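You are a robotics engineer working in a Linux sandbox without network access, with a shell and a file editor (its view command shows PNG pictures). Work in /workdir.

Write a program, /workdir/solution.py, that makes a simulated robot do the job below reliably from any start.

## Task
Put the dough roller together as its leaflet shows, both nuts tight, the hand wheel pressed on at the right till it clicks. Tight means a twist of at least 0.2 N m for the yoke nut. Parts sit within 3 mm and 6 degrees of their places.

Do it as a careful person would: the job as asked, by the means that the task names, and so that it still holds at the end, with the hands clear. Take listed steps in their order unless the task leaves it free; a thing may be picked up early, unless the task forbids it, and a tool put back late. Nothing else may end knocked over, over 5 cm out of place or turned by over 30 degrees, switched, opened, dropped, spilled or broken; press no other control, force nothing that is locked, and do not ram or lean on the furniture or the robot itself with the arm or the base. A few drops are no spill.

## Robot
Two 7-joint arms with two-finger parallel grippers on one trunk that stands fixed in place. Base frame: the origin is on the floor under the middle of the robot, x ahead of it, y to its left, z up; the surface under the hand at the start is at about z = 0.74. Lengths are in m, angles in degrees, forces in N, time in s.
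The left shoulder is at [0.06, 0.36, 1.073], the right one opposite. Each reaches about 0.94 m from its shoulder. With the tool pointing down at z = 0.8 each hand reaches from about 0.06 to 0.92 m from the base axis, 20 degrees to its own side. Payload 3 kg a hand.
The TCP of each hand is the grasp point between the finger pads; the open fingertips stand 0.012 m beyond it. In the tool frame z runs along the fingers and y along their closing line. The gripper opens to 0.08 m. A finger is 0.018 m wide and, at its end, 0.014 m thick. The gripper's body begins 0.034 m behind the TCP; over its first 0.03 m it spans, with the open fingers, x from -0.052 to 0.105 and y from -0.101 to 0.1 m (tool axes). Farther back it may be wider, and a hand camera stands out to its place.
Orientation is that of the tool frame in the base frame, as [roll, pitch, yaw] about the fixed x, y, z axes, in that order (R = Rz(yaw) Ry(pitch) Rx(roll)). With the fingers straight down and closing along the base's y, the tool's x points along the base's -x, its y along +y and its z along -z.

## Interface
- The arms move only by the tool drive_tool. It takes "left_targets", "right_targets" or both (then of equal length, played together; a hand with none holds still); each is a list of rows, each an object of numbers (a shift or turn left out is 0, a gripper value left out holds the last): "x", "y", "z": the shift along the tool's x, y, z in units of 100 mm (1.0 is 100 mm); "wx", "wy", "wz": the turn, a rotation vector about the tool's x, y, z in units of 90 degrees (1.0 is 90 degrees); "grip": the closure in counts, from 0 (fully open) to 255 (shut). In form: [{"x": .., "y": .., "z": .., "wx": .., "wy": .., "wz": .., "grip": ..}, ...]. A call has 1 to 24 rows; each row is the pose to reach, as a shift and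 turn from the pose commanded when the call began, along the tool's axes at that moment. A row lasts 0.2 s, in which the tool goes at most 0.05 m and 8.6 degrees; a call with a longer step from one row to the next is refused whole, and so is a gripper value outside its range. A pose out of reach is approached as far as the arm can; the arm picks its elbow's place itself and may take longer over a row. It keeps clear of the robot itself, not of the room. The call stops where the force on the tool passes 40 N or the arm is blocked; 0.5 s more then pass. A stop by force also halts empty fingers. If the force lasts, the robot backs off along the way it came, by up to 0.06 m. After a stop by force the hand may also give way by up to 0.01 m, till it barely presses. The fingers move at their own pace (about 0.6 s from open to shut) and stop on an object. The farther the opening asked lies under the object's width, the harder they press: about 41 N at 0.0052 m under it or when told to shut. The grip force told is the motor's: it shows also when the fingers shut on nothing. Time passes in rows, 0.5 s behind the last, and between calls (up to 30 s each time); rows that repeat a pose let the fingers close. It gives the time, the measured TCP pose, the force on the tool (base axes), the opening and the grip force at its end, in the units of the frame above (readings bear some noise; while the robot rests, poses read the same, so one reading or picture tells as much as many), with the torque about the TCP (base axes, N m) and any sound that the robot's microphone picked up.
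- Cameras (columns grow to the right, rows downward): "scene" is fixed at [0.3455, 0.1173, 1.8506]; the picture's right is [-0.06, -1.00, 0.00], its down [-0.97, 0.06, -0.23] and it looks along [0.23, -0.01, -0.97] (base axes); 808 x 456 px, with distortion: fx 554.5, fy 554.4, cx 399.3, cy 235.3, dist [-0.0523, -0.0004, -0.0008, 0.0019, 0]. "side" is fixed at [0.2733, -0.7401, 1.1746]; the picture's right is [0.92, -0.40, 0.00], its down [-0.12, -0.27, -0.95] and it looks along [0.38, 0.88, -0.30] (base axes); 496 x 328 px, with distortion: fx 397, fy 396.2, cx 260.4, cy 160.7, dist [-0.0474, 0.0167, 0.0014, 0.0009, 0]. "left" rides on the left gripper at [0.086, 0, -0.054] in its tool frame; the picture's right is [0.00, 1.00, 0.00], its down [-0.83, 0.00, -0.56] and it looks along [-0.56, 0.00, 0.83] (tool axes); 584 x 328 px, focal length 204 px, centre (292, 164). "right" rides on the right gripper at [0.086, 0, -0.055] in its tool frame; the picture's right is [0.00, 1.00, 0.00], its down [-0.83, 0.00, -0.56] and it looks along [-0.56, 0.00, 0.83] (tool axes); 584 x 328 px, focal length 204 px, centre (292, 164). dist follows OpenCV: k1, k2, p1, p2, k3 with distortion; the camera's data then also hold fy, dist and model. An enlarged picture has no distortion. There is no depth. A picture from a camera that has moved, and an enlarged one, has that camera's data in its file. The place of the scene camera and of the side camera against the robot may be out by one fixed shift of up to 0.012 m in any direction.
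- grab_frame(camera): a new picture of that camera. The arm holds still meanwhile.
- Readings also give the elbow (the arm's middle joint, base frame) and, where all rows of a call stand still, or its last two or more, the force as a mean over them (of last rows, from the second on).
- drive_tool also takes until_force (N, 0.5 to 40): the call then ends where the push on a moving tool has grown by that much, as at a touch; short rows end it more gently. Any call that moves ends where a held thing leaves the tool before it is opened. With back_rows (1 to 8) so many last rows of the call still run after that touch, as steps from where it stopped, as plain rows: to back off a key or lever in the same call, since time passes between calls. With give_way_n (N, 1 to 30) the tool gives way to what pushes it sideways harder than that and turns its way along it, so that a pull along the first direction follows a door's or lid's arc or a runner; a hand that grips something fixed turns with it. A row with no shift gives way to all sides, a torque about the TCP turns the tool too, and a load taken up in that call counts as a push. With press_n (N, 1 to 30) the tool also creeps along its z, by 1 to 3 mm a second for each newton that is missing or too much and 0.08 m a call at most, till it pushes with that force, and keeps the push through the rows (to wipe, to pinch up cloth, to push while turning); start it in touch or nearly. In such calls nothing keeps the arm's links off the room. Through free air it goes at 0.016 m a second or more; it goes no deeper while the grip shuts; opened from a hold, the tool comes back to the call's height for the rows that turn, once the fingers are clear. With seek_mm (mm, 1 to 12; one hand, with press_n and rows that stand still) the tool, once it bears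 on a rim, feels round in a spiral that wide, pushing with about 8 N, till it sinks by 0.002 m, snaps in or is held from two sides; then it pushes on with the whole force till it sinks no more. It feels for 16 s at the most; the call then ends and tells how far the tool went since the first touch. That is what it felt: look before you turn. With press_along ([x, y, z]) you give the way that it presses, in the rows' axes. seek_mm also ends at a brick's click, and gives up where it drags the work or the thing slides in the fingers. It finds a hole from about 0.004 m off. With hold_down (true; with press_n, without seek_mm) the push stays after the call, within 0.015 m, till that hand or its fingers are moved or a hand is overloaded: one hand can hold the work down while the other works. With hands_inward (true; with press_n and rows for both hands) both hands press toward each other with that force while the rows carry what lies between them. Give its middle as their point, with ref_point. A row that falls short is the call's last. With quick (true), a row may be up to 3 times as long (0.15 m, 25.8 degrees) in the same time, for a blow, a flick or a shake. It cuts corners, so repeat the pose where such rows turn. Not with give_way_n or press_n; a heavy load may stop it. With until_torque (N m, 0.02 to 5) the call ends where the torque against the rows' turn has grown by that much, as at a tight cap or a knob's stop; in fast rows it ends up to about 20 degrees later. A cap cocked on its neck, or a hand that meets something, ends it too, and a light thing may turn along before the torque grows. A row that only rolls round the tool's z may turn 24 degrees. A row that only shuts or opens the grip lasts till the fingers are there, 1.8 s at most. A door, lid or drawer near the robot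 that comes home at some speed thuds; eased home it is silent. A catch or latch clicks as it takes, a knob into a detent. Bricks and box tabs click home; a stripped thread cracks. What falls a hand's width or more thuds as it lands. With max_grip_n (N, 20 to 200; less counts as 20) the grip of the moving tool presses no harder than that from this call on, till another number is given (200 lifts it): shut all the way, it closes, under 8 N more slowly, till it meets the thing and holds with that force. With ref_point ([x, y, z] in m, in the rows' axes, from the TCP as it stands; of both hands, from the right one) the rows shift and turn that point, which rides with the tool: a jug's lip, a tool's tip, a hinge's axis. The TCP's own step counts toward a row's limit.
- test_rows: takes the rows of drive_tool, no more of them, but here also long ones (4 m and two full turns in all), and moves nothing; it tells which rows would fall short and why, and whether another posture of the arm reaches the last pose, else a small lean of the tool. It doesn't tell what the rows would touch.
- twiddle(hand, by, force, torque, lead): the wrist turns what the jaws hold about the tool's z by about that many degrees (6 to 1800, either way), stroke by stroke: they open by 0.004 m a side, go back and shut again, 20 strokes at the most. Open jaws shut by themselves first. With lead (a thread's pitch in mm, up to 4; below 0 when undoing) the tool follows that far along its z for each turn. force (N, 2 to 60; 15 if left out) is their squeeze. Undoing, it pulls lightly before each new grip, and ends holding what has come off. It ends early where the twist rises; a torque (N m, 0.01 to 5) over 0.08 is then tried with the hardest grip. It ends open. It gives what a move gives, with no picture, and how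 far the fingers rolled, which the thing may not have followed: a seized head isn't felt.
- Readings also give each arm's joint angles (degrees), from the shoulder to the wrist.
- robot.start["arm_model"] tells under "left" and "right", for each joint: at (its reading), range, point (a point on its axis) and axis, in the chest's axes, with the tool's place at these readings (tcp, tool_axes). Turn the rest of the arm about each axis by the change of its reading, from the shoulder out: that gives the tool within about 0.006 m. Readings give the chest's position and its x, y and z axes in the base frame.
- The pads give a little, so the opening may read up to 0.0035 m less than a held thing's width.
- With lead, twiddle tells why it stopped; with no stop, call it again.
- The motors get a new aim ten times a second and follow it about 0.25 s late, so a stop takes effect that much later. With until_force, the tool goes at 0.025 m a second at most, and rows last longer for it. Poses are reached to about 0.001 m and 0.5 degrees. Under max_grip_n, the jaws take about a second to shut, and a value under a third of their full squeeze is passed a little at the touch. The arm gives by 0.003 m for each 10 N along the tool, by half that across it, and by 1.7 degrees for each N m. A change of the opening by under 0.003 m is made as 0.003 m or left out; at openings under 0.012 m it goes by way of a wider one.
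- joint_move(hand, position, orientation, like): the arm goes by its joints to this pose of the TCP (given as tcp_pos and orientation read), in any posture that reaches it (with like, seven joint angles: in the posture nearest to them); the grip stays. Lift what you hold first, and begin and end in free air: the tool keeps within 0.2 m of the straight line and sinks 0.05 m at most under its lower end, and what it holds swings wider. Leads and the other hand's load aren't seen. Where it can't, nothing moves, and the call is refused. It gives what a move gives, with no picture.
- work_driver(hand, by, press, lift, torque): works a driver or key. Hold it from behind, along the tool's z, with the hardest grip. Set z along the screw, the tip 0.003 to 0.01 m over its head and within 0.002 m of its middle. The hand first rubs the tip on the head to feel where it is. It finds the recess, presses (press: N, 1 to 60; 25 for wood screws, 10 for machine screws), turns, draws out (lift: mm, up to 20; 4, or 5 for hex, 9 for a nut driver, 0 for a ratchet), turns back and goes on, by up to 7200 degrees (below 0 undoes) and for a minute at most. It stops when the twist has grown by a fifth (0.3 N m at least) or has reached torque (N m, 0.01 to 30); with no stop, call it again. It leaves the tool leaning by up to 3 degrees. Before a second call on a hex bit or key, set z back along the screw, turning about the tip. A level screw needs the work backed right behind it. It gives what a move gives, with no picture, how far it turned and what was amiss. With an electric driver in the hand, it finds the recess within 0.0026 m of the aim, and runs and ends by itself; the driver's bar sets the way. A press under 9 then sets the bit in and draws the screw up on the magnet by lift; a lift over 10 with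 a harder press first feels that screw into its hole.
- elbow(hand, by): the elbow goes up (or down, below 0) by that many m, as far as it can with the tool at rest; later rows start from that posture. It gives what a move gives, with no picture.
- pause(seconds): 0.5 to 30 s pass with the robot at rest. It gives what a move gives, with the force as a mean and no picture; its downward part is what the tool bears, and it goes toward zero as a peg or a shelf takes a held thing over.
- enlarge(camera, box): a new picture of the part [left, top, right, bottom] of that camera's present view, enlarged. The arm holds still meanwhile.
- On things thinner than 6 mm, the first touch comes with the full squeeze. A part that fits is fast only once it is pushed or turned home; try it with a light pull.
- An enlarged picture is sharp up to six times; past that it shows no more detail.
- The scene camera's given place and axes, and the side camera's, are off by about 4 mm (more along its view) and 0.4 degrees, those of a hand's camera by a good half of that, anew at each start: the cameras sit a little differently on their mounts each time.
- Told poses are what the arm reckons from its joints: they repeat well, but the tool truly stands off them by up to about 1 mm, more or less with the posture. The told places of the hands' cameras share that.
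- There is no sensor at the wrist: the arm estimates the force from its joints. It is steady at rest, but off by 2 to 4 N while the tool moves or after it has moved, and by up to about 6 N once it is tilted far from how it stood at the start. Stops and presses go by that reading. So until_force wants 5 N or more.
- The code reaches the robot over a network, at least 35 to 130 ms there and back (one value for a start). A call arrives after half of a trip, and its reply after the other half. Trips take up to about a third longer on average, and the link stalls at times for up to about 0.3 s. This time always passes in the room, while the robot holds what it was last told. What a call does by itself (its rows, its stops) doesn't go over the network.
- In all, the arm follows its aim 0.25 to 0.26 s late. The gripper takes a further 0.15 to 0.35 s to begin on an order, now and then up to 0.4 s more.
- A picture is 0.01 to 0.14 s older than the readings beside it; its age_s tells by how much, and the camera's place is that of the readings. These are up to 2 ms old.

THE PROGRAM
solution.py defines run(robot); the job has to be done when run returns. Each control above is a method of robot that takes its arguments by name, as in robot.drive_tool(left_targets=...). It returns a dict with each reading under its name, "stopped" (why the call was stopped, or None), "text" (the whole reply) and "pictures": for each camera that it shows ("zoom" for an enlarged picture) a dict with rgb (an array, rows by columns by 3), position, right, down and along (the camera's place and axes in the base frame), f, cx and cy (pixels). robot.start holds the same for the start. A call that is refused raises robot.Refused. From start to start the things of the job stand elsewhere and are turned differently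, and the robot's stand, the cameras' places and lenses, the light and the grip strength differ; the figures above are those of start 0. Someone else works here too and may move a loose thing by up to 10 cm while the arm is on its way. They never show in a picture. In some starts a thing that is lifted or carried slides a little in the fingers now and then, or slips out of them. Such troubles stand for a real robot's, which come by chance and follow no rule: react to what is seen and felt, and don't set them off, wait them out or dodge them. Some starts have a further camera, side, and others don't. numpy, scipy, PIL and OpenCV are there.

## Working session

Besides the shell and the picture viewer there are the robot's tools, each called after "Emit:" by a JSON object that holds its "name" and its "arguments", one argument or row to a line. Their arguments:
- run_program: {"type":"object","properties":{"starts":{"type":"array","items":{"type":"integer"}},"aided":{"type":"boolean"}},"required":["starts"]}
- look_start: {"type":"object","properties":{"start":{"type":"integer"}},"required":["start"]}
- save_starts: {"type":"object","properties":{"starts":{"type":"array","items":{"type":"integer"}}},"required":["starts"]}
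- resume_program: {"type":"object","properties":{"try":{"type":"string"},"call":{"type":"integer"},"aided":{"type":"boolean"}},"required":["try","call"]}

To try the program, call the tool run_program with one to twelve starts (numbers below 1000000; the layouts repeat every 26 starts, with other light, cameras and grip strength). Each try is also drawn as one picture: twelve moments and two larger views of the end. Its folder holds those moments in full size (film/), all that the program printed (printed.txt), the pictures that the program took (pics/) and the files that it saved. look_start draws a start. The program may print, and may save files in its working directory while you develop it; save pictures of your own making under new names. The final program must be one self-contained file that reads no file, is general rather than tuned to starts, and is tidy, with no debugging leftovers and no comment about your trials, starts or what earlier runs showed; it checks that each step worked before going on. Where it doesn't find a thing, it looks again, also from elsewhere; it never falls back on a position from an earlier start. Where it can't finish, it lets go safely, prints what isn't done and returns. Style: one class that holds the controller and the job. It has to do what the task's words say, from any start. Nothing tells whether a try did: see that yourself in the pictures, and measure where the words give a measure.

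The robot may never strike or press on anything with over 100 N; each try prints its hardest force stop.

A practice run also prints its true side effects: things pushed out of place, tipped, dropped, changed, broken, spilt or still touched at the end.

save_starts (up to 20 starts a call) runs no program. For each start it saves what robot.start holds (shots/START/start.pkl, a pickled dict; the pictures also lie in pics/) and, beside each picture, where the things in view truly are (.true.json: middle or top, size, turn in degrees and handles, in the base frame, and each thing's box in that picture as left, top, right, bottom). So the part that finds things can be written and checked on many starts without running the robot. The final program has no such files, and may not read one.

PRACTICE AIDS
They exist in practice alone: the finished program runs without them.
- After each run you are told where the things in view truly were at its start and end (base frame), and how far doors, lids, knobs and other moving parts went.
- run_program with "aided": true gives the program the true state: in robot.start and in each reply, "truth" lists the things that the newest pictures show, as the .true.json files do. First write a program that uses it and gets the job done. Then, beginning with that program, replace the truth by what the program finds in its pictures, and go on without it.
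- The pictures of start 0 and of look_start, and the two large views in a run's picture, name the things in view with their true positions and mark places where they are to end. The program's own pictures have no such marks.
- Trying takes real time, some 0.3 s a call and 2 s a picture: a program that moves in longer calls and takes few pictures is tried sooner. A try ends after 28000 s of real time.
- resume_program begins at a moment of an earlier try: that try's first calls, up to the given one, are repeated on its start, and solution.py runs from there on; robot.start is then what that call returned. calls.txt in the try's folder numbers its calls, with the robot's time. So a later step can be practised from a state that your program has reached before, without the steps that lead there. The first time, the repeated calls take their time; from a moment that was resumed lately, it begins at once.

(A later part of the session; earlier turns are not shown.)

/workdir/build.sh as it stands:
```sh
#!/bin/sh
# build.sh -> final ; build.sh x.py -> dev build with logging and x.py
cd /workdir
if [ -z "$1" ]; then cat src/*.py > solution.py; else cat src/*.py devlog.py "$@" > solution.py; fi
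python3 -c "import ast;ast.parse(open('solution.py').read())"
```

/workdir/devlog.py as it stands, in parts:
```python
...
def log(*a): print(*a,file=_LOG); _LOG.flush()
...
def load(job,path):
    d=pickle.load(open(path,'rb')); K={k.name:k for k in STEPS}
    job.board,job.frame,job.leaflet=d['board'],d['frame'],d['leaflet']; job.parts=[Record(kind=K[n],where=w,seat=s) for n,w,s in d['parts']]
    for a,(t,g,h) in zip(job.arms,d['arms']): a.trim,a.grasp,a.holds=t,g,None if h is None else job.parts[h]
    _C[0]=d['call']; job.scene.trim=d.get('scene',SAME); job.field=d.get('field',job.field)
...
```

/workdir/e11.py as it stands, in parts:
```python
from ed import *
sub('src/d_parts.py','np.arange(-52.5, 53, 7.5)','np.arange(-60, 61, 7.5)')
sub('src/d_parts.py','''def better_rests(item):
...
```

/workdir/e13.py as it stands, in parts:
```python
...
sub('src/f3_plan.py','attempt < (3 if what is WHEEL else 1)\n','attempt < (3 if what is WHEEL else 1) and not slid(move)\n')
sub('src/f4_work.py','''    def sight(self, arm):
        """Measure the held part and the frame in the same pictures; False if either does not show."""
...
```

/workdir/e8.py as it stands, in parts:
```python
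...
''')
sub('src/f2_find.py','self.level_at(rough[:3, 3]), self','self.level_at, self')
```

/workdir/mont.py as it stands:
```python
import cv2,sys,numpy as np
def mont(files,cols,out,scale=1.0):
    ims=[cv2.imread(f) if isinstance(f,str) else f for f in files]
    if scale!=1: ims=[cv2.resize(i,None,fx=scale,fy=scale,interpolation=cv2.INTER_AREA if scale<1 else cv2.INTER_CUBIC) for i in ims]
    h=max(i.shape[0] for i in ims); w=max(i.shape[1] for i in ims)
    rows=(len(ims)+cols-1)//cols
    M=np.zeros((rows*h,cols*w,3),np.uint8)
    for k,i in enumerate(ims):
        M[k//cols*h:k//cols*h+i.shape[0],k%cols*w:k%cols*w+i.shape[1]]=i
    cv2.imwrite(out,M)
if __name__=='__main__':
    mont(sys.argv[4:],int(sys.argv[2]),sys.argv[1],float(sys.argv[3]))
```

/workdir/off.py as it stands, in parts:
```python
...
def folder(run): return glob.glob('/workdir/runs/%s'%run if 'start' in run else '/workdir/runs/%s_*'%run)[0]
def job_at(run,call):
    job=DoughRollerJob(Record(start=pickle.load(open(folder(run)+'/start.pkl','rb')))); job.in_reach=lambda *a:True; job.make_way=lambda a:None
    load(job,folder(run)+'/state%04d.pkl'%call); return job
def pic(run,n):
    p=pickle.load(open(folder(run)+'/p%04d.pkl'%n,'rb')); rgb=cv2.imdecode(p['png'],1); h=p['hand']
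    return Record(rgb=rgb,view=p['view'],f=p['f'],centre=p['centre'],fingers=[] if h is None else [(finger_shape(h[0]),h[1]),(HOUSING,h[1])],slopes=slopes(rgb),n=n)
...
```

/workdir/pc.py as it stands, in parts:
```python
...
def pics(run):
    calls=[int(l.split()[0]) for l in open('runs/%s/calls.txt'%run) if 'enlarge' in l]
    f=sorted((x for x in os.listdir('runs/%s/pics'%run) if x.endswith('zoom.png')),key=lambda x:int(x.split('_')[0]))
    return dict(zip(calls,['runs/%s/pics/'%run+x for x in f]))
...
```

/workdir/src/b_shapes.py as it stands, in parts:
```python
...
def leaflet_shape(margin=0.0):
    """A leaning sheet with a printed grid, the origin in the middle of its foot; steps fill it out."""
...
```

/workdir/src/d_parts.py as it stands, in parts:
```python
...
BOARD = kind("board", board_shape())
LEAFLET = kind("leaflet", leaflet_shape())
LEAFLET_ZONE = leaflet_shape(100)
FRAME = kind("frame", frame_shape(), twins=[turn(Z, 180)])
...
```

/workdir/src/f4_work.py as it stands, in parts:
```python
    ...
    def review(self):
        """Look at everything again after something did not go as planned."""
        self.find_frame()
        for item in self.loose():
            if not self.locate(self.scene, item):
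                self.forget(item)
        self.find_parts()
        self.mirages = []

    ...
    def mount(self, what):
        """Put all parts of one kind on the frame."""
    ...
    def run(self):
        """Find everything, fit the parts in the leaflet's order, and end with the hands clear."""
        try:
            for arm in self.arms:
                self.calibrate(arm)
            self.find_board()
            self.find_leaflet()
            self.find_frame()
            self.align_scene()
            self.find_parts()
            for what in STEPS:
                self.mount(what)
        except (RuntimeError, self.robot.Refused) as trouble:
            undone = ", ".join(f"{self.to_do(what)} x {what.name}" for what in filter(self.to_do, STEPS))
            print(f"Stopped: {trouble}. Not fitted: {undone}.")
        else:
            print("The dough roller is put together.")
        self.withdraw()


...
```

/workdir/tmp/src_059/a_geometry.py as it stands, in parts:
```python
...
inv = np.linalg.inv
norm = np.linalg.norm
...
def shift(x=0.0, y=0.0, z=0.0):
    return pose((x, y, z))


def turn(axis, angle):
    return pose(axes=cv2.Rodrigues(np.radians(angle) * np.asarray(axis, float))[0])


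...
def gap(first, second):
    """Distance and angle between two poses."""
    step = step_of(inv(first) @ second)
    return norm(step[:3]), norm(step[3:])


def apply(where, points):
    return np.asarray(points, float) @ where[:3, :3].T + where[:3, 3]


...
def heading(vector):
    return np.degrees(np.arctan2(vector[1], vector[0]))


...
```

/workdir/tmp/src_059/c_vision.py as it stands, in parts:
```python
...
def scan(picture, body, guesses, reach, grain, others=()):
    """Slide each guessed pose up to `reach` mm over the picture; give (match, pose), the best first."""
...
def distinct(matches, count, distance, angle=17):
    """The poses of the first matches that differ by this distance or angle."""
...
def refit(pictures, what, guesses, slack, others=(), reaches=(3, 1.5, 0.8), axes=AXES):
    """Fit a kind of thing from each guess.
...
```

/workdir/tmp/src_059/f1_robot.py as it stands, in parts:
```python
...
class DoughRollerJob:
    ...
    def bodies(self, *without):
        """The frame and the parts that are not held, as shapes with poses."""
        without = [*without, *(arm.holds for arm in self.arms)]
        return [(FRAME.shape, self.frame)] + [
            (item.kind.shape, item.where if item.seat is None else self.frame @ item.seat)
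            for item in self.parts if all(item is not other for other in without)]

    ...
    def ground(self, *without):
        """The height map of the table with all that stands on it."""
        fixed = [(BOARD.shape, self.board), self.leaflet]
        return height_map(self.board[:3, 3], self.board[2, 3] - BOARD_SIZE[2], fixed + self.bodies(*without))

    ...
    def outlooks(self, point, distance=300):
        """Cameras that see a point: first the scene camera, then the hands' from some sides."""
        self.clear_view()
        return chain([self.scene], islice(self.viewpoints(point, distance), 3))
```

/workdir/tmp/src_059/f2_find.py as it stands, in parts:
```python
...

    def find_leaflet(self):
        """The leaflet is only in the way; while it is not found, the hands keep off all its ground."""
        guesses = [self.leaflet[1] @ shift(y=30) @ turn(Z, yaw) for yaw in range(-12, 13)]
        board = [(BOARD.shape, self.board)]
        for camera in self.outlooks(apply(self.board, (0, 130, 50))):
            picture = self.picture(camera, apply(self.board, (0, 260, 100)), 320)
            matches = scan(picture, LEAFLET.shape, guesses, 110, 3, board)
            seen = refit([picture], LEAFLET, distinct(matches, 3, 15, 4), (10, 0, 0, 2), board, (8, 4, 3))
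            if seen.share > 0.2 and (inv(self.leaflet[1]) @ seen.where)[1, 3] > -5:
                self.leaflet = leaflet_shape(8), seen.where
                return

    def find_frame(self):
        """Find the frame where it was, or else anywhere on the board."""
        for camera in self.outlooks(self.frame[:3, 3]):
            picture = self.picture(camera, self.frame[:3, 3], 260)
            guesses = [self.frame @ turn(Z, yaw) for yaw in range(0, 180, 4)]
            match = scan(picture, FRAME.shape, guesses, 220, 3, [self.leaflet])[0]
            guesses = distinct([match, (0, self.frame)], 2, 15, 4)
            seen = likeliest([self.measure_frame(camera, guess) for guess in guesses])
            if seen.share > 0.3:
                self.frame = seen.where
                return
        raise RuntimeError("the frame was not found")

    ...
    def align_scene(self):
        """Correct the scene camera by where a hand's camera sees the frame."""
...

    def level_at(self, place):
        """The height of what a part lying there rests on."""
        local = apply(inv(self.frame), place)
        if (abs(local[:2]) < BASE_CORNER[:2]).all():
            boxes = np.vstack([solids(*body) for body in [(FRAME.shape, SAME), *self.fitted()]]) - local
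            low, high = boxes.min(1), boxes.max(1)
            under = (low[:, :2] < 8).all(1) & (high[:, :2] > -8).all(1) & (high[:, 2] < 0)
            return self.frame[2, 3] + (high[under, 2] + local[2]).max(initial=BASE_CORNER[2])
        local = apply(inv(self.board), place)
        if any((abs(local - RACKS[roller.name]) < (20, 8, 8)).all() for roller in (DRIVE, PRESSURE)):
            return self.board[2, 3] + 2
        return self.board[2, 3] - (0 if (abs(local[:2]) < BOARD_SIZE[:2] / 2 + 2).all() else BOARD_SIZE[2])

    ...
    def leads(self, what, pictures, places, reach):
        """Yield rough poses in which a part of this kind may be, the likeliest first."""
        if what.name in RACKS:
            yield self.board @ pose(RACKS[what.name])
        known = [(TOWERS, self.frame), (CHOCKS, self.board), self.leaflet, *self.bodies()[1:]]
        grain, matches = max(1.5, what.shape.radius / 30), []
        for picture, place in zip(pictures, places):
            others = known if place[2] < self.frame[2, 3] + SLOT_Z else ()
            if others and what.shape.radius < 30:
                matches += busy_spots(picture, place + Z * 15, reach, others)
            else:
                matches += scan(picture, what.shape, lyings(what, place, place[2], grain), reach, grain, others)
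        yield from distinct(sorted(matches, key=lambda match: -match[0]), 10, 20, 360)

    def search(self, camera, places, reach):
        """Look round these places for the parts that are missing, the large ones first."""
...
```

View /workdir/v/m.png

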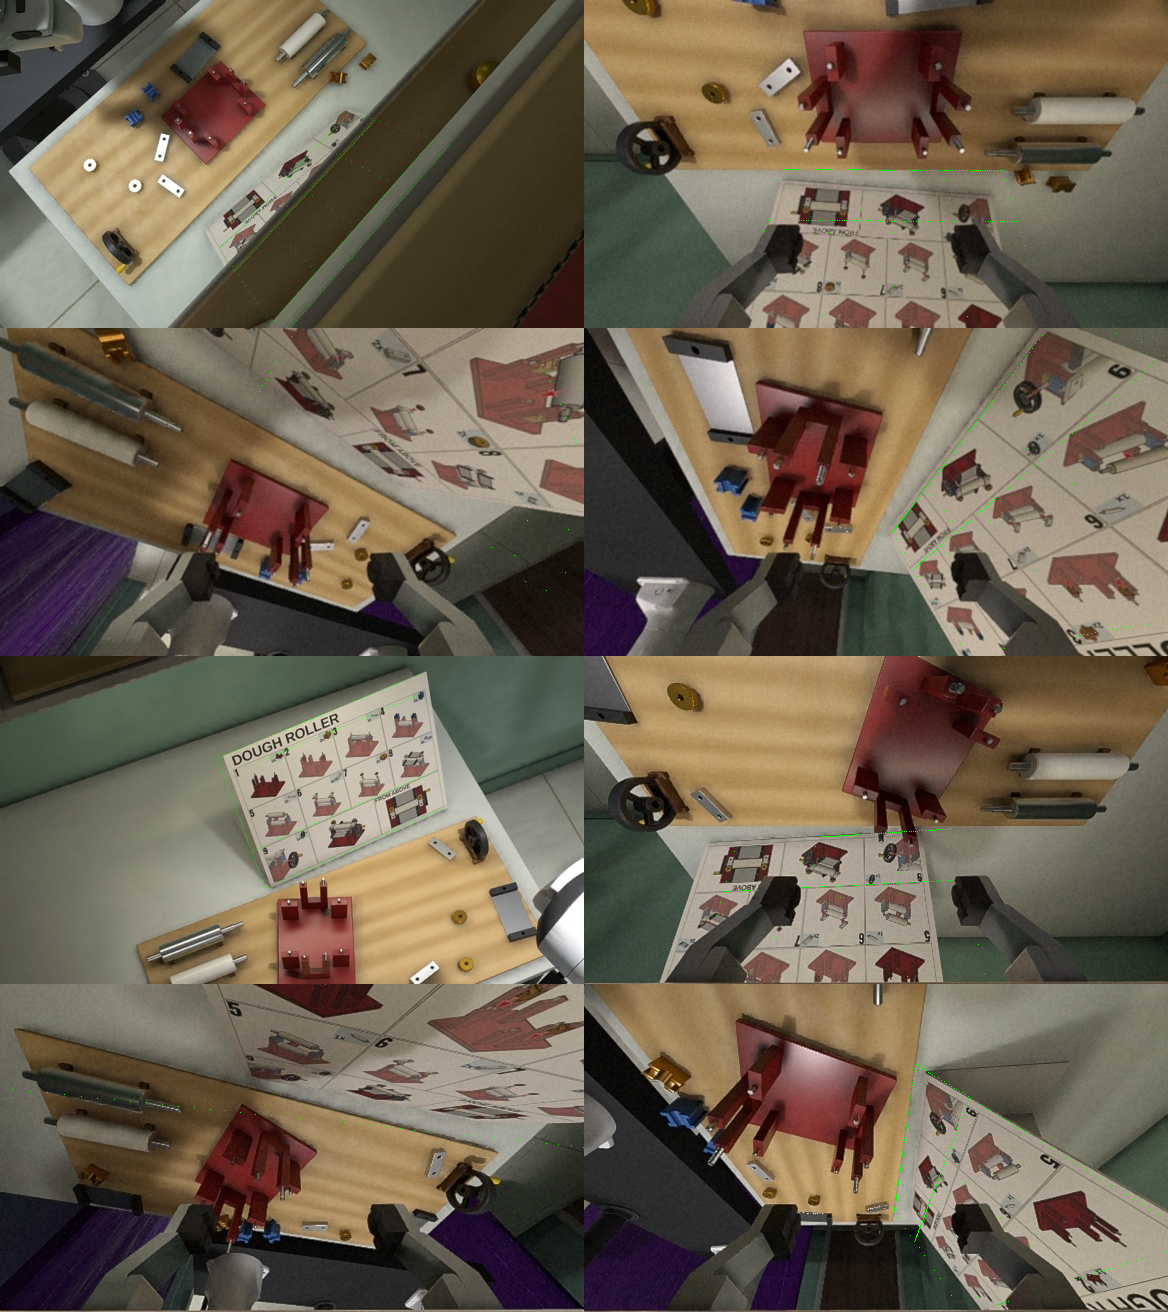

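```bash
cd /workdir && export OMP_NUM_THREADS=1 && ls shots | tr '\n' ' '; python3 - <<'EOF'
import glob,json
T={}
for f in glob.glob('/workdir/shots/*/pics/*.true.json')+glob.glob('/workdir/shots/*/*.true.json'):
    s=int(f.split('/')[3]); d=json.load(open(f)); d=d if isinstance(d,list) else d.get('things',d)
    for t in d:
        if 'leaflet' in t['name']: T.setdefault(s%26,t)
for k in sorted(T): print(k,{a:b for a,b in T[k].items() if a not in('name','box')})
EOF
sed -n '60,148p' src/c_vision.py
```

```text
0 1 10 11 12 2 3 4 5 57 6 7 8 9 1 {'centre': [0.823, -0.247, 0.873], 'size': [0.42, 0.193, 0.265], 'yaw': -132.0, 'tilt': 0, 'foot_top_z': [0.74, 1.005]}
5 {'centre': [0.723, 0.432, 0.873], 'size': [0.42, 0.193, 0.265], 'yaw': -90.0, 'tilt': 0, 'foot_top_z': [0.74, 1.005]}
10 {'centre': [0.88, -0.2, 0.873], 'size': [0.42, 0.193, 0.265], 'yaw': -132.0, 'tilt': 0, 'foot_top_z': [0.74, 1.005]}
        back = inv(place)
        keep[keep] = ~hidden(other, apply(back, points[keep]), apply(back, eye))
    return points[keep], pixels[keep], depth[keep], along[keep, ::-1] * (-1, 1) / length[keep, None]


def probe(picture, body, where, others, reach):
    """Search across each edge of the body, `reach` mm either way, for edges in the picture."""
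    points, pixels, depth, normals = edge_pixels(picture, body, where, [*others, *picture.fingers])
    keep = inside(picture, pixels)
    if keep.sum() < 8:
        return None
    points, pixels, depth, normals = points[keep], pixels[keep], depth[keep], normals[keep]
    grain = np.median(depth) / picture.f
    span = int(np.clip(reach / grain, 3, 30))
    offsets = np.arange(-span, span + 1.0)
    spots = (pixels[:, None] + normals[:, None] * offsets[:, None]).astype(np.float32)
    across, down = (cv2.remap(slope, spots, None, cv2.INTER_LINEAR) for slope in picture.slopes)
    nx, ny = normals[:, 0, None, None], normals[:, 1, None, None]
    slope = np.maximum(norm(across * nx + down * ny, axis=2) - 1.5 * norm(across * ny - down * nx, axis=2), 0)
    before, middle, after = slope[:, :-2], slope[:, 1:-1], slope[:, 2:]
    peak = (middle >= before) & (middle > after)
    fine = np.where(peak, 0.5 * (after - before) / np.maximum(2 * middle - before - after, 1e-6), 0)
    return Record(points=points, depth=depth, normals=normals, pixels=pixels, grain=grain,
                  offsets=(offsets[1:-1] + fine) * depth[:, None] / picture.f,
                  weights=peak * firmness(middle))


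def colours(picture, points):
    """Red, green and blue at those of the points that are in the picture."""
    pixels = project(picture, points)[0]
    columns, rows = pixels[inside(picture, pixels)].round().astype(int).T
    return picture.rgb[rows, columns]


def yellow_match(picture, points):
    """How many of the points are yellower than almost all of the picture, weighted by their share."""
    samples = colours(picture, points), picture.rgb[::9, ::9]
    there, all_over = (rgb @ (0, 1, -1) / (rgb.sum(-1) + 40.0) for rgb in samples)
    return (there > np.percentile(all_over, 95) + 0.04).sum() ** 2 / (len(there) + 1)


def sighting(pictures, what, where, others=()):
    """How well the pictures bear out a pose.

    share: the part of its edges that shows, in the direction or on the side where least does.
    evidence: the edges that show less those that are missing, and yellow paint where it belongs.
    Edges that fall together count once.
    """
    rows, paint_seen = [np.zeros((0, 5))], 0
    for picture in pictures:
        if what.yellow:
            painted = edge_pixels(picture, what.yellow, where, [*others, *picture.fingers])[0]
            paint_seen += yellow_match(picture, painted)
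        found = probe(picture, what.shape, where, others, 1.5)
        if found:
            leeway = max(0.35, 0.9 * found.grain)
            marks = (found.weights * np.exp(-0.5 * (found.offsets / leeway) ** 2)).max(1)
            weights = 1 / KDTree(found.pixels).query_ball_point(found.pixels, 0.7 / found.grain, return_length=True)
            sides = heading((found.pixels - np.average(found.pixels, 0, weights)).T)
            rows.append(np.c_[marks, weights, sides, found.normals])
    rows = np.vstack(rows)
    (marks, weights, sides), normals = rows[:, :3].T, rows[:, 3:]
    by_direction = eigvalsh(normals.T * weights * marks @ normals, normals.T * weights @ normals + 5 * np.eye(2))[0]
    sectors = weights * (abs(wrap(sides - np.arange(0, 360, 45)[:, None])) < 60)
    by_side = ((sectors @ marks + 1) / (sectors.sum(1) + 3)).min()
    return Record(kind=what, where=where, share=min(by_direction, 1.8 * by_side),
                  evidence=weights @ (marks - 0.3) + 0.6 * paint_seen)


def likeliest(sightings):
    """The sighting with most evidence; the first one wins a close race."""
    return max(sightings, key=lambda seen: seen.evidence + 4 * (seen is sightings[0]))


def clearly_better(first, second):
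    """The first sighting, unless the second has clearly more evidence."""
    return second if second.evidence > first.evidence + 0.15 * abs(first.evidence) + 5 else first


def edge_rows(picture, found, where):
    """How the edges move in the picture with the body (six columns) and with the camera (six)."""
    slant = ((found.pixels - picture.centre) * found.normals).sum(1) / picture.f
    local = np.c_[found.normals, -slant]
    world = local @ picture.view[:3, :3].T
    arms = apply(inv(picture.view), found.points)
    return np.c_[world, np.radians(np.cross(found.points - where[:3, 3], world)),
                 -local, -np.radians(np.cross(arms, local))]
```

```bash
cd /workdir && export OMP_NUM_THREADS=1 && cat > t61.py <<'EOF'
from off import *
def load_run(run):
    job=job_at(run,int(sorted(glob.glob(folder(run)+'/state*'))[0][-8:-4])); pics=[]
    for f in sorted(glob.glob(folder(run)+'/fit00*.pkl')):
        d=pickle.load(open(f,'rb'))
        if d['what']=='leaflet': pics.append(pic(run,d['pics'][0]))
    pics[0].view=job.scene.mount@job.scene.trim
    return job,pics
def loc(job,w):
    l=inv(job.board@shift(0,175,-12))@w; return '(%4.0f %4.0f %5.1f)'%(l[0,3],l[1,3],heading(l[:2,0]))
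if __name__=='__main__':
  for run in sys.argv[1:]:
    run=os.path.basename(run); job,pics=load_run(run); foot=job.board@shift(0,175,-12); t=time.time()
    guesses=[foot@shift(x,y)@turn(Z,yaw) for x in (0,-40,40,-80,80,-120,120) for y in (30,10,50,70) for yaw in range(-14,15,2)]
    others=[(BOARD.shape,job.board),(FRAME.shape,job.frame)]; out=[]; cands=[]
    for k,p in enumerate(pics):
        m=scan(p,LEAFLET.shape,guesses,22,3,others)
        new=distinct(m,5,15,4)
        one=refit([p],LEAFLET,new,(10,0,0,2),others,(8,4,3))
        cands+=new+[one.where]
        al=refit(pics[:k+1],LEAFLET,cands,(10,0,0,2),others,(8,4,3))
        out.append('%.2f/%.0f%s J%.2f/%.0f%s'%(one.share,one.evidence,loc(job,one.where),al.share,al.evidence,loc(job,al.where)))
    print(run[-6:],'L%d'%(int(run.split('start')[1])%26),'old',loc(job,job.leaflet[1]),'%.0fs'%(time.time()-t)); [print('     ',o,flush=True) for o in out]
EOF
(python3 t61.py runs/064_* > tmp/a.txt & python3 t61.py runs/058_* > tmp/b.txt; wait); cat tmp/a.txt tmp/b.txt
```

```text
tart71 L19 old ( 111   -1  -0.1) 12s
      0.43/111( 127   24   4.0) J0.43/111( 127   24   4.0)
      0.49/47( 126   23   4.3) J0.45/157( 126   24   4.0)
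      0.00/0( 135   26  -0.0) J0.45/157( 126   24   4.0)
      0.24/27( 129   26   3.9) J0.43/193( 127   24   4.2)
tart75 L23 old ( -58   22   0.6) 5s
      0.40/68( -64   21  -0.2) J0.40/68( -64   21  -0.2)
      0.35/40( -67   21  -1.2) J0.38/94( -65   21  -0.3)
tart76 L24 old (  -1   52  13.4) 2s
      0.34/73(  -0   52  13.5) J0.34/73(  -0   52  13.5)
tart81 L3 old ( -58   26   2.6) 2s
      0.35/37( -56   26   2.5) J0.35/37( -56   26   2.5)
tart90 L12 old (  18   33  -2.1) 2s
      0.39/61(  18   33  -2.1) J0.39/61(  18   33  -2.1)
tart91 L13 old ( -86   10  -0.8) 2s
      0.38/26( -84   10  -0.7) J0.38/26( -84   10  -0.7)
tart92 L14 old (  94   36   0.7) 2s
      0.38/88(  85   37   2.5) J0.44/114(  84   34   1.6)
tart93 L15 old ( -23   24   4.3) 2s
      0.41/70( -23   24   4.3) J0.41/70( -23   24   4.3)
tart94 L16 old (  28   36   3.9) 5s
      0.41/68( -88   29   3.6) J0.41/68( -88   29   3.6)
      0.47/51( -87   25   4.0) J0.41/91( -88   29   3.6)
tart95 L17 old (  -0   -0   0.0) 12s
      0.05/128( -17   70   0.3) J0.05/128( -17   70   0.3)
      0.19/19(  92   28  -4.8) J0.09/91( -16   70   0.4)
      0.22/14( -17   35  -4.4) J0.11/81( -14   70   0.4)
      0.37/46( -19   37  -5.3) J0.10/24( -44   70   0.4)
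tart64 L12 old (  22   33  -2.4) 2s
      0.16/19(-135   43  -0.1) J0.16/19(-134   43  -0.2)
tart65 L13 old (  21   19  -1.2) 4s
      0.40/67( -86   16  -0.5) J0.40/67( -86   16  -0.5)
      0.54/62( -85   15   0.0) J0.43/122( -86   15  -0.4)
tart66 L14 old (  91   37   1.4) 2s
      0.41/70(  82   37   1.4) J0.41/70(  82   37   1.4)
tart67 L15 old ( -22   23   4.8) 2s
      0.41/55( -22   24   4.9) J0.41/55( -22   24   4.9)
tart77 L25 old ( -52   18   0.3) 2s
      0.32/13( -52   18   0.3) J0.32/13( -52   18   0.3)
tart78 L0 old ( -30   38   2.0) 5s
      0.10/26( -23   40   0.1) J0.10/26( -23   40   0.1)
      0.52/66( -31   34   1.7) J0.25/49( -24   39   0.1)
tart79 L1 old (  72   38   2.9) 4s
      0.39/50(  70   41   4.4) J0.39/50(  70   41   4.4)
      0.37/29(  70   35   4.5) J0.39/100(  69   37   3.3)
tart82 L4 old ( -87   36  -3.9) 2s
      0.37/50( -79   36  -3.9) J0.37/50( -79   36  -3.9)
tart83 L5 old ( -24    4   0.6) 4s
      0.03/-8(-133   54   0.0) J0.03/-8(-133   54   0.0)
      0.44/84( -16    3   0.6) J0.21/24( -14    4   0.6)
tart84 L6 old ( -20   35  -2.5) 11s
      0.20/48( -18  -15  -1.7) J0.20/55( -18  -15  -1.3)
      0.41/76( -22   35  -1.5) J0.15/29( -17  -15  -1.4)
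      0.05/2(  81   30  -0.0) J0.22/27( -22   35  -1.5)
      0.15/1(  92   32  -3.8) J0.26/74( -22   34  -1.7)
tart87 L9 old ( -73   35  -5.1) 2s
      0.39/90( -65   35  -5.1) J0.39/90( -65   35  -5.1)
tart88 L10 old (  -5   46   3.2) 2s
      0.25/1(  -5   33   2.7) J0.25/1(  -5   33   2.7)
```

```bash
cd /workdir && export OMP_NUM_THREADS=1 && cat > t62.py <<'EOF'
from t61 import *
for run in sys.argv[1:]:
    run=os.path.basename(run)
    try: job,pics=load_run(run)
    except Exception as e: continue
    foot=job.board@shift(0,175,-12); t=time.time()
    guesses=[foot@shift(x,y)@turn(Z,yaw) for x in (0,-40,40,-80,80,-120,120) for y in (30,10,50) for yaw in range(-14,15,2)]
    others=[(BOARD.shape,job.board),(FRAME.shape,job.frame)]; out=[]
    for k,p in enumerate(pics):
        m=scan(p,LEAFLET.shape,guesses,22,3,others)
        ss=sorted((refit([p],LEAFLET,[g],(10,0,0,2),others,(8,4,3)) for g in distinct(m,12,15,4)),key=lambda s:-s.share)
        o=[s for s in ss if gap(s.where,ss[0].where)[0]>25]
        out.append('%.2f%s/%.2f'%(ss[0].share,loc(job,ss[0].where),o[0].share if o else 0))
    print('L%02d'%(int(run.split('start')[1])%26),run,' '.join(out),flush=True)
EOF
(python3 t62.py runs/064_* runs/031_*  > tmp/a.txt & python3 t62.py runs/058_* runs/04[3-9]_* runs/05[0-5]_* > tmp/b.txt; wait); cat tmp/a.txt tmp/b.txt | sort
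```

```text
L00 031_start26 0.39( -34   39   0.2)/0.32
L00 058_start78 0.10(  73   18  -0.1)/0.10 0.52( -31   34   1.7)/0.26
L01 058_start79 0.39(  70   41   4.4)/0.32 0.37(  70   35   4.5)/0.25
L02 031_start28 0.42(  37   45   1.5)/0.37
L03 031_start29 0.31( -55   26   1.8)/0.20
L03 064_start81 0.35( -56   26   2.5)/0.29
L04 031_start30 0.39( -77   37  -4.8)/0.31 0.32( -79   30  -5.4)/0.24
L04 058_start82 0.37( -79   36  -3.9)/0.23
L05 031_start31 0.27(  -6   -3   4.4)/0.20
L05 058_start83 0.05( -27  -15 -13.9)/0.05 0.44( -16    3   0.6)/0.31
L06 031_start32 0.37( -19   37  -0.5)/0.25
L06 058_start84 0.23( -17   -7  -0.6)/0.19 0.44( -17   34  -0.6)/0.25 0.18( -13   40  -2.5)/0.08 0.44( -22   36  -2.5)/0.41
L07 031_start33 0.39( -50   37   7.8)/0.35
L08 031_start34 0.41(  67   27  -7.1)/0.31 0.40(  67   24  -7.8)/0.25
L09 031_start35 0.35( -63   35  -4.3)/0.28
L09 058_start87 0.39( -65   35  -5.1)/0.18
L10 031_start36 0.38(  -3   47   3.6)/0.31
L10 058_start88 0.26(  -7   45   2.3)/0.23
L11 031_start37 0.40(  90    6  -0.6)/0.32
L12 031_start38 0.48(  23   25  -0.2)/0.39
L12 058_start64 0.27(  24   27  -0.0)/0.16
L12 064_start90 0.39(  18   33  -2.1)/0.29
L13 058_start65 0.40( -86   16  -0.5)/0.26 0.54( -85   15   0.0)/0.23
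L13 064_start91 0.38( -84   10  -0.7)/0.24
L14 058_start66 0.41(  82   37   1.4)/0.24
L14 064_start92 0.38(  85   37   2.5)/0.30
L15 058_start67 0.41( -22   24   4.9)/0.30
L15 064_start93 0.41( -23   24   4.3)/0.36
L16 064_start94 0.41( -88   29   3.6)/0.32 0.47( -87   25   4.0)/0.25
L17 064_start95 0.12( -20   47  -7.7)/0.08 0.32( -19   50  -5.1)/0.20 0.22( -17   35  -4.4)/0.20 0.37( -19   37  -5.3)/0.34
L19 043_start19 0.32( 126   29   4.0)/0.20 0.40( 127   23   4.3)/0.32 0.23( 132   24   4.1)/0.17 0.28( 132   22   4.3)/0.04
L19 064_start71 0.43( 127   24   4.0)/0.27 0.49( 126   23   4.3)/0.26 0.15(  42   52   0.5)/0.14 0.24( 129   26   3.9)/0.19
L20 043_start20 0.18( -55  -12 -11.8)/0.07 0.31( -50   49 -11.5)/0.18 0.16(  24   23 -12.0)/0.10 0.25( -55   35 -11.0)/0.17
L23 064_start75 0.40( -64   21  -0.2)/0.29 0.37( -64   16   1.0)/0.24
L24 064_start76 0.34(  -0   52  13.5)/0.27
L25 058_start77 0.32( -52   18   0.3)/0.21
```

```bash
cd /workdir && export OMP_NUM_THREADS=1 && cp -r src tmp/src_064 && python3 - <<'EOF'
p='src/f2_find.py'; s=open(p).read()
old=s[s.index('    def find_leaflet'):s.index('    def find_frame')]
new='''    def find_leaflet(self):
        """The leaflet is only in the way; while it is not found, the hands keep off all its ground."""
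        guesses = [self.leaflet[1] @ shift(x, y) @ turn(Z, yaw)
                   for x, y, yaw in product((0, -40, 40, -80, 80, -120, 120), (30, 10, 50), range(-14, 15, 2))]
        others, sightings = [(BOARD.shape, self.board), *self.bodies()], []
        for camera in self.outlooks(apply(self.board, (0, 130, 50))):
            picture = self.picture(camera, apply(self.board, (0, 260, 100)), 320)
            for guess in distinct(scan(picture, LEAFLET.shape, guesses, 22, 3, others), 12, 15, 4):
                sightings.append(refit([picture], LEAFLET, [guess], (10, 0, 0, 2), others, (8, 4, 3)))
            best = max(sightings, key=lambda seen: seen.share)
            if best.share > 0.33:
                break
        if best.share > 0.25:
            self.leaflet = leaflet_shape(8), best.where

'''
s=s.replace(old,'')
s=s.replace('    def level_at(self, place):',new+'    def level_at(self, place):')
a='yield from distinct(sorted(matches, key=lambda match: -match[0]), 10, 20, 360)'
assert a in s
s=s.replace(a,'yield from distinct(sorted(matches, key=lambda match: -match[0]), 8 + 2 * len(pictures), 20, 360)')
open(p,'w').write(s)
p='src/f4_work.py'; s=open(p).read()
a='''            self.find_leaflet()
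            self.find_frame()
            self.align_scene()
'''
assert a in s
s=s.replace(a,'''            self.find_frame()
            self.align_scene()
            self.find_leaflet()
''')
open(p,'w').write(s)
p='src/d_parts.py'; s=open(p).read()
s=s.replace('LEAFLET_ZONE = leaflet_shape(100)','LEAFLET_ZONE = leaflet_shape(135)')
open(p,'w').write(s)
EOF
python3 lint.py; cat t13b.py; cat t13.py | head -60
```

```text
unused ['__init__']
no doc: ['__init__']
2136 lines
from emu import *
def tr(job):
    T=truths(job); out={}
    for t in T:
        c=np.array(t['centre'])*1000; W=shift(*c)@turn(Z,t['yaw'])
        if t['name']=='roller frame': out['frame']=shift(z=-66)@W
        if t['name']=='drive roller': out['board']=W@turn(Z,-90)@shift(-9)@shift(275,-120,-20)
    return out
def emu_survey(n):
    job=emu_job(n); job.clear_view=lambda:None; T=tr(job)
    job.find_board(); job.find_leaflet(); job.find_frame()
    change=pose(T['frame'][:3,3]-job.frame[:3,3]); job.scene.trim=inv(job.scene.mount)@change@job.scene.mount@job.scene.trim
    job.frame,job.board=change@job.frame,change@job.board; job.leaflet=job.leaflet[0],change@job.leaflet[1]
    job.find_parts(); return job
LOG=[]
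_conv=convincing
def convincing(p,s):
    r=_conv(p,s); LOG.append((s,r,p)); return r
import off; off.convincing=convincing
if __name__=='__main__':
  for n in map(int,sys.argv[1:]):
    t0=time.time(); LOG.clear(); job=emu_survey(n); out=[]; T=truths(job)
    for s,r,p in LOG:
        c=apply(s.where,{DRIVE.name:(9,0,0),WHEEL.name:(10,0,0)}.get(s.kind.name,(0,0,0)))
        t=min(T,key=lambda t:norm(np.array(t['centre'])*1000-c)); d=c-np.array(t['centre'])*1000; ok=KN.get(t['name']) is s.kind and norm(d)<15
        used=any(i.where is s.where for i in job.parts)
        tilt=np.degrees(np.arccos(abs(s.where[2,2]))); 
        if ok: out.append('%s%s %.2f/%.0f d%.0f'%('' if used else '~',s.kind.name[:3],s.share,s.evidence,norm(d))+(' tilt %.0f/%.0f'%(tilt,t['tilt']) if s.kind not in(DRIVE,PRESSURE,WHEEL) and max(tilt,t['tilt'])>3 else '')+(' UPSIDE' if s.where[2,2]<-.5 else ''))
        elif used or s.share>0.25 and 'earing' not in t['name']: out.append('[%s %s %.2f%s]'%('WRONG' if used else 'x',s.kind.name[:3],s.share,' on '+t['name'][-6:] if norm(d)<40 else ''))
    print(n,'%.0fs %dpics'%(time.time()-t0,job.robot.n),'MISSING' if len(job.parts)<13 else '',' | '.join(out),flush=True)
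from emu import *
def tr(job):
    T=truths(job); out={}
    for t in T:
        c=np.array(t['centre'])*1000; W=shift(*c)@turn(Z,t['yaw'])
        if t['name']=='roller frame': out['frame']=shift(z=-66)@W
        if t['name']=='drive roller': out['board']=W@turn(Z,-90)@shift(-9)@shift(275,-120,-20)
    return out
def emu_survey(n):
    job=emu_job(n); job.clear_view=lambda:None; T=tr(job)
    job.find_board(); job.find_leaflet(); job.find_frame()
    change=pose(T['frame'][:3,3]-job.frame[:3,3]); job.scene.trim=inv(job.scene.mount)@change@job.scene.mount@job.scene.trim
    job.frame,job.board=change@job.frame,change@job.board; job.leaflet=job.leaflet[0],change@job.leaflet[1]
    job.find_parts(); return job
LOG=[]
_conv=convincing
def convincing(p,s):
    r=_conv(p,s); LOG.append((s,r,p)); return r
import off; off.convincing=convincing
if __name__=='__main__':
  for n in map(int,sys.argv[1:]):
    t0=time.time(); LOG.clear(); job=emu_survey(n); out=[]; T=truths(job)
    for s,r,p in LOG:
        c=apply(s.where,{DRIVE.name:(9,0,0),WHEEL.name:(10,0,0)}.get(s.kind.name,(0,0,0)))
        t=min(T,key=lambda t:norm(np.array(t['centre'])*1000-c)); d=c-np.array(t['centre'])*1000; ok=KN.get(t['name']) is s.kind and norm(d)<15
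        used=any(i.where is s.where for i in job.parts)
        tilt=np.degrees(np.arccos(abs(s.where[2,2]))); 
        if ok: out.append('%s%s %.2f/%.0f d%.0f'%('' if used else '~',s.kind.name[:3],s.share,s.evidence,norm(d))+(' tilt %.0f/%.0f'%(tilt,t['tilt']) if s.kind not in(DRIVE,PRESSURE,WHEEL) and max(tilt,t['tilt'])>3 else '')+(' UPSIDE' if s.where[2,2]<-.5 else ''))
        elif used or s.share>0.25 and 'earing' not in t['name']: out.append('[%s %s %.2f%s]'%('WRONG' if used else 'x',s.kind.name[:3],s.share,' on '+t['name'][-6:] if norm(d)<40 else ''))
    print(n,'%.0fs %dpics'%(time.time()-t0,job.robot.n),'MISSING' if len(job.parts)<13 else '',' | '.join(out),flush=True)
    dump(job,'tmp/layout%d.pkl'%n)
```

```bash
cd /workdir && export OMP_NUM_THREADS=1 && cat > t63.py <<'EOF'
from off import *
import re
for run in sorted(glob.glob('runs/031_*')+glob.glob('runs/043_*')+glob.glob('runs/058_*')+glob.glob('runs/063_*')+glob.glob('runs/064_*')):
    L=open(run+'/log.txt').read().split('\n'); states=sorted(int(f[-8:-4]) for f in glob.glob(run+'/state*'))
    for i,l in enumerate(L):
        if 'held thing left' in l:
            c=int(l.split()[1]); b=[s for s in states if s<c]; a=[s for s in states if s>c]
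            if not a or not b: continue
            last=[x for x in L[:i] if x.lstrip().startswith('< plan')][-1]; name=re.search(r'<move (.*?) (left|right)',last).group(1)
            stage=[x.split()[1] for x in L[:i] if x.lstrip().startswith('> ')][-1]
            B,A=(pickle.load(open(run+'/state%04d.pkl'%s,'rb')) for s in (b[-1],a[0]))
            old=[w for n,w,s in B['parts'] if n==name and s is None]
            new=[(w,s) for n,w,s in A['parts'] if n==name and (s is None or not any(n2==name and s2 is not None and norm(s2-s)<1 for n2,w2,s2 in B['parts']))]
            new=[(w,s) for w,s in new if all(norm(w[:3,3]-o[:3,3])>6 for o in old)]
            print(run[5:],name,stage,*[('SEATED' if s is not None else str(apply(inv(A['frame']),w[:3,3]).round())+(' BASE' if (abs(apply(inv(A['frame']),w[:3,3]))[:2]<(95,75)).all() else '')) for w,s in new] or ['same/none'])
EOF
python3 t63.py
```

```text
031_start28 bearing take same/none
031_start29 bearing insert [  93. -100.    9.]
031_start29 yoke insert [136. 208.   5.]
031_start31 spacer take same/none
031_start31 yoke take same/none
031_start31 chute insert [-58. -44.  21.] BASE
031_start31 chute insert [-143. -122.    7.]
031_start32 yoke search [-111. -144.    7.]
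031_start34 yoke insert [-19. 214.  19.]
031_start34 nut insert [-0. 57. 21.] BASE
031_start34 chute insert [140. 299.   7.]
043_start19 bearing insert [173.  19.   9.]
043_start19 yoke insert [ 11. 154.   8.]
058_start65 bearing insert [-226.   48.   11.]
058_start65 spacer insert same/none
058_start78 bearing insert [139. -98.  11.]
058_start78 nut insert [-105.  137.    7.]
058_start78 chute take same/none
058_start82 bearing take same/none
058_start82 bearing find_frame same/none
058_start82 spacer take same/none
058_start82 chute insert [ -84. -235.    8.]
058_start83 chute insert [-198.  -85.    8.]
063_start83 nut insert [246. -18.   6.]
063_start83 nut set_down [275. -40.   6.]
064_start71 nut insert [-45. 276.   7.]
064_start75 nut insert [200. -42.   8.]
064_start76 chute take same/none
064_start76 chute insert [160. 112.   7.]
064_start81 bearing set_down [  76. -165.   10.]
064_start81 bearing insert [ -10. -128.   12.]
064_start81 spacer insert [128. -78.  16.]
064_start81 yoke take same/none
064_start81 nut take same/none
064_start91 bearing insert [-100. -113.   10.]
064_start91 yoke insert [ 213. -172.   14.]
064_start94 yoke take same/none
064_start94 chute insert [-129. -121.    7.]
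064_start95 spacer take same/none
064_start95 chute take same/none
```

```bash
cd /workdir && ./build.sh empty.py
```

```text
(no output)
```

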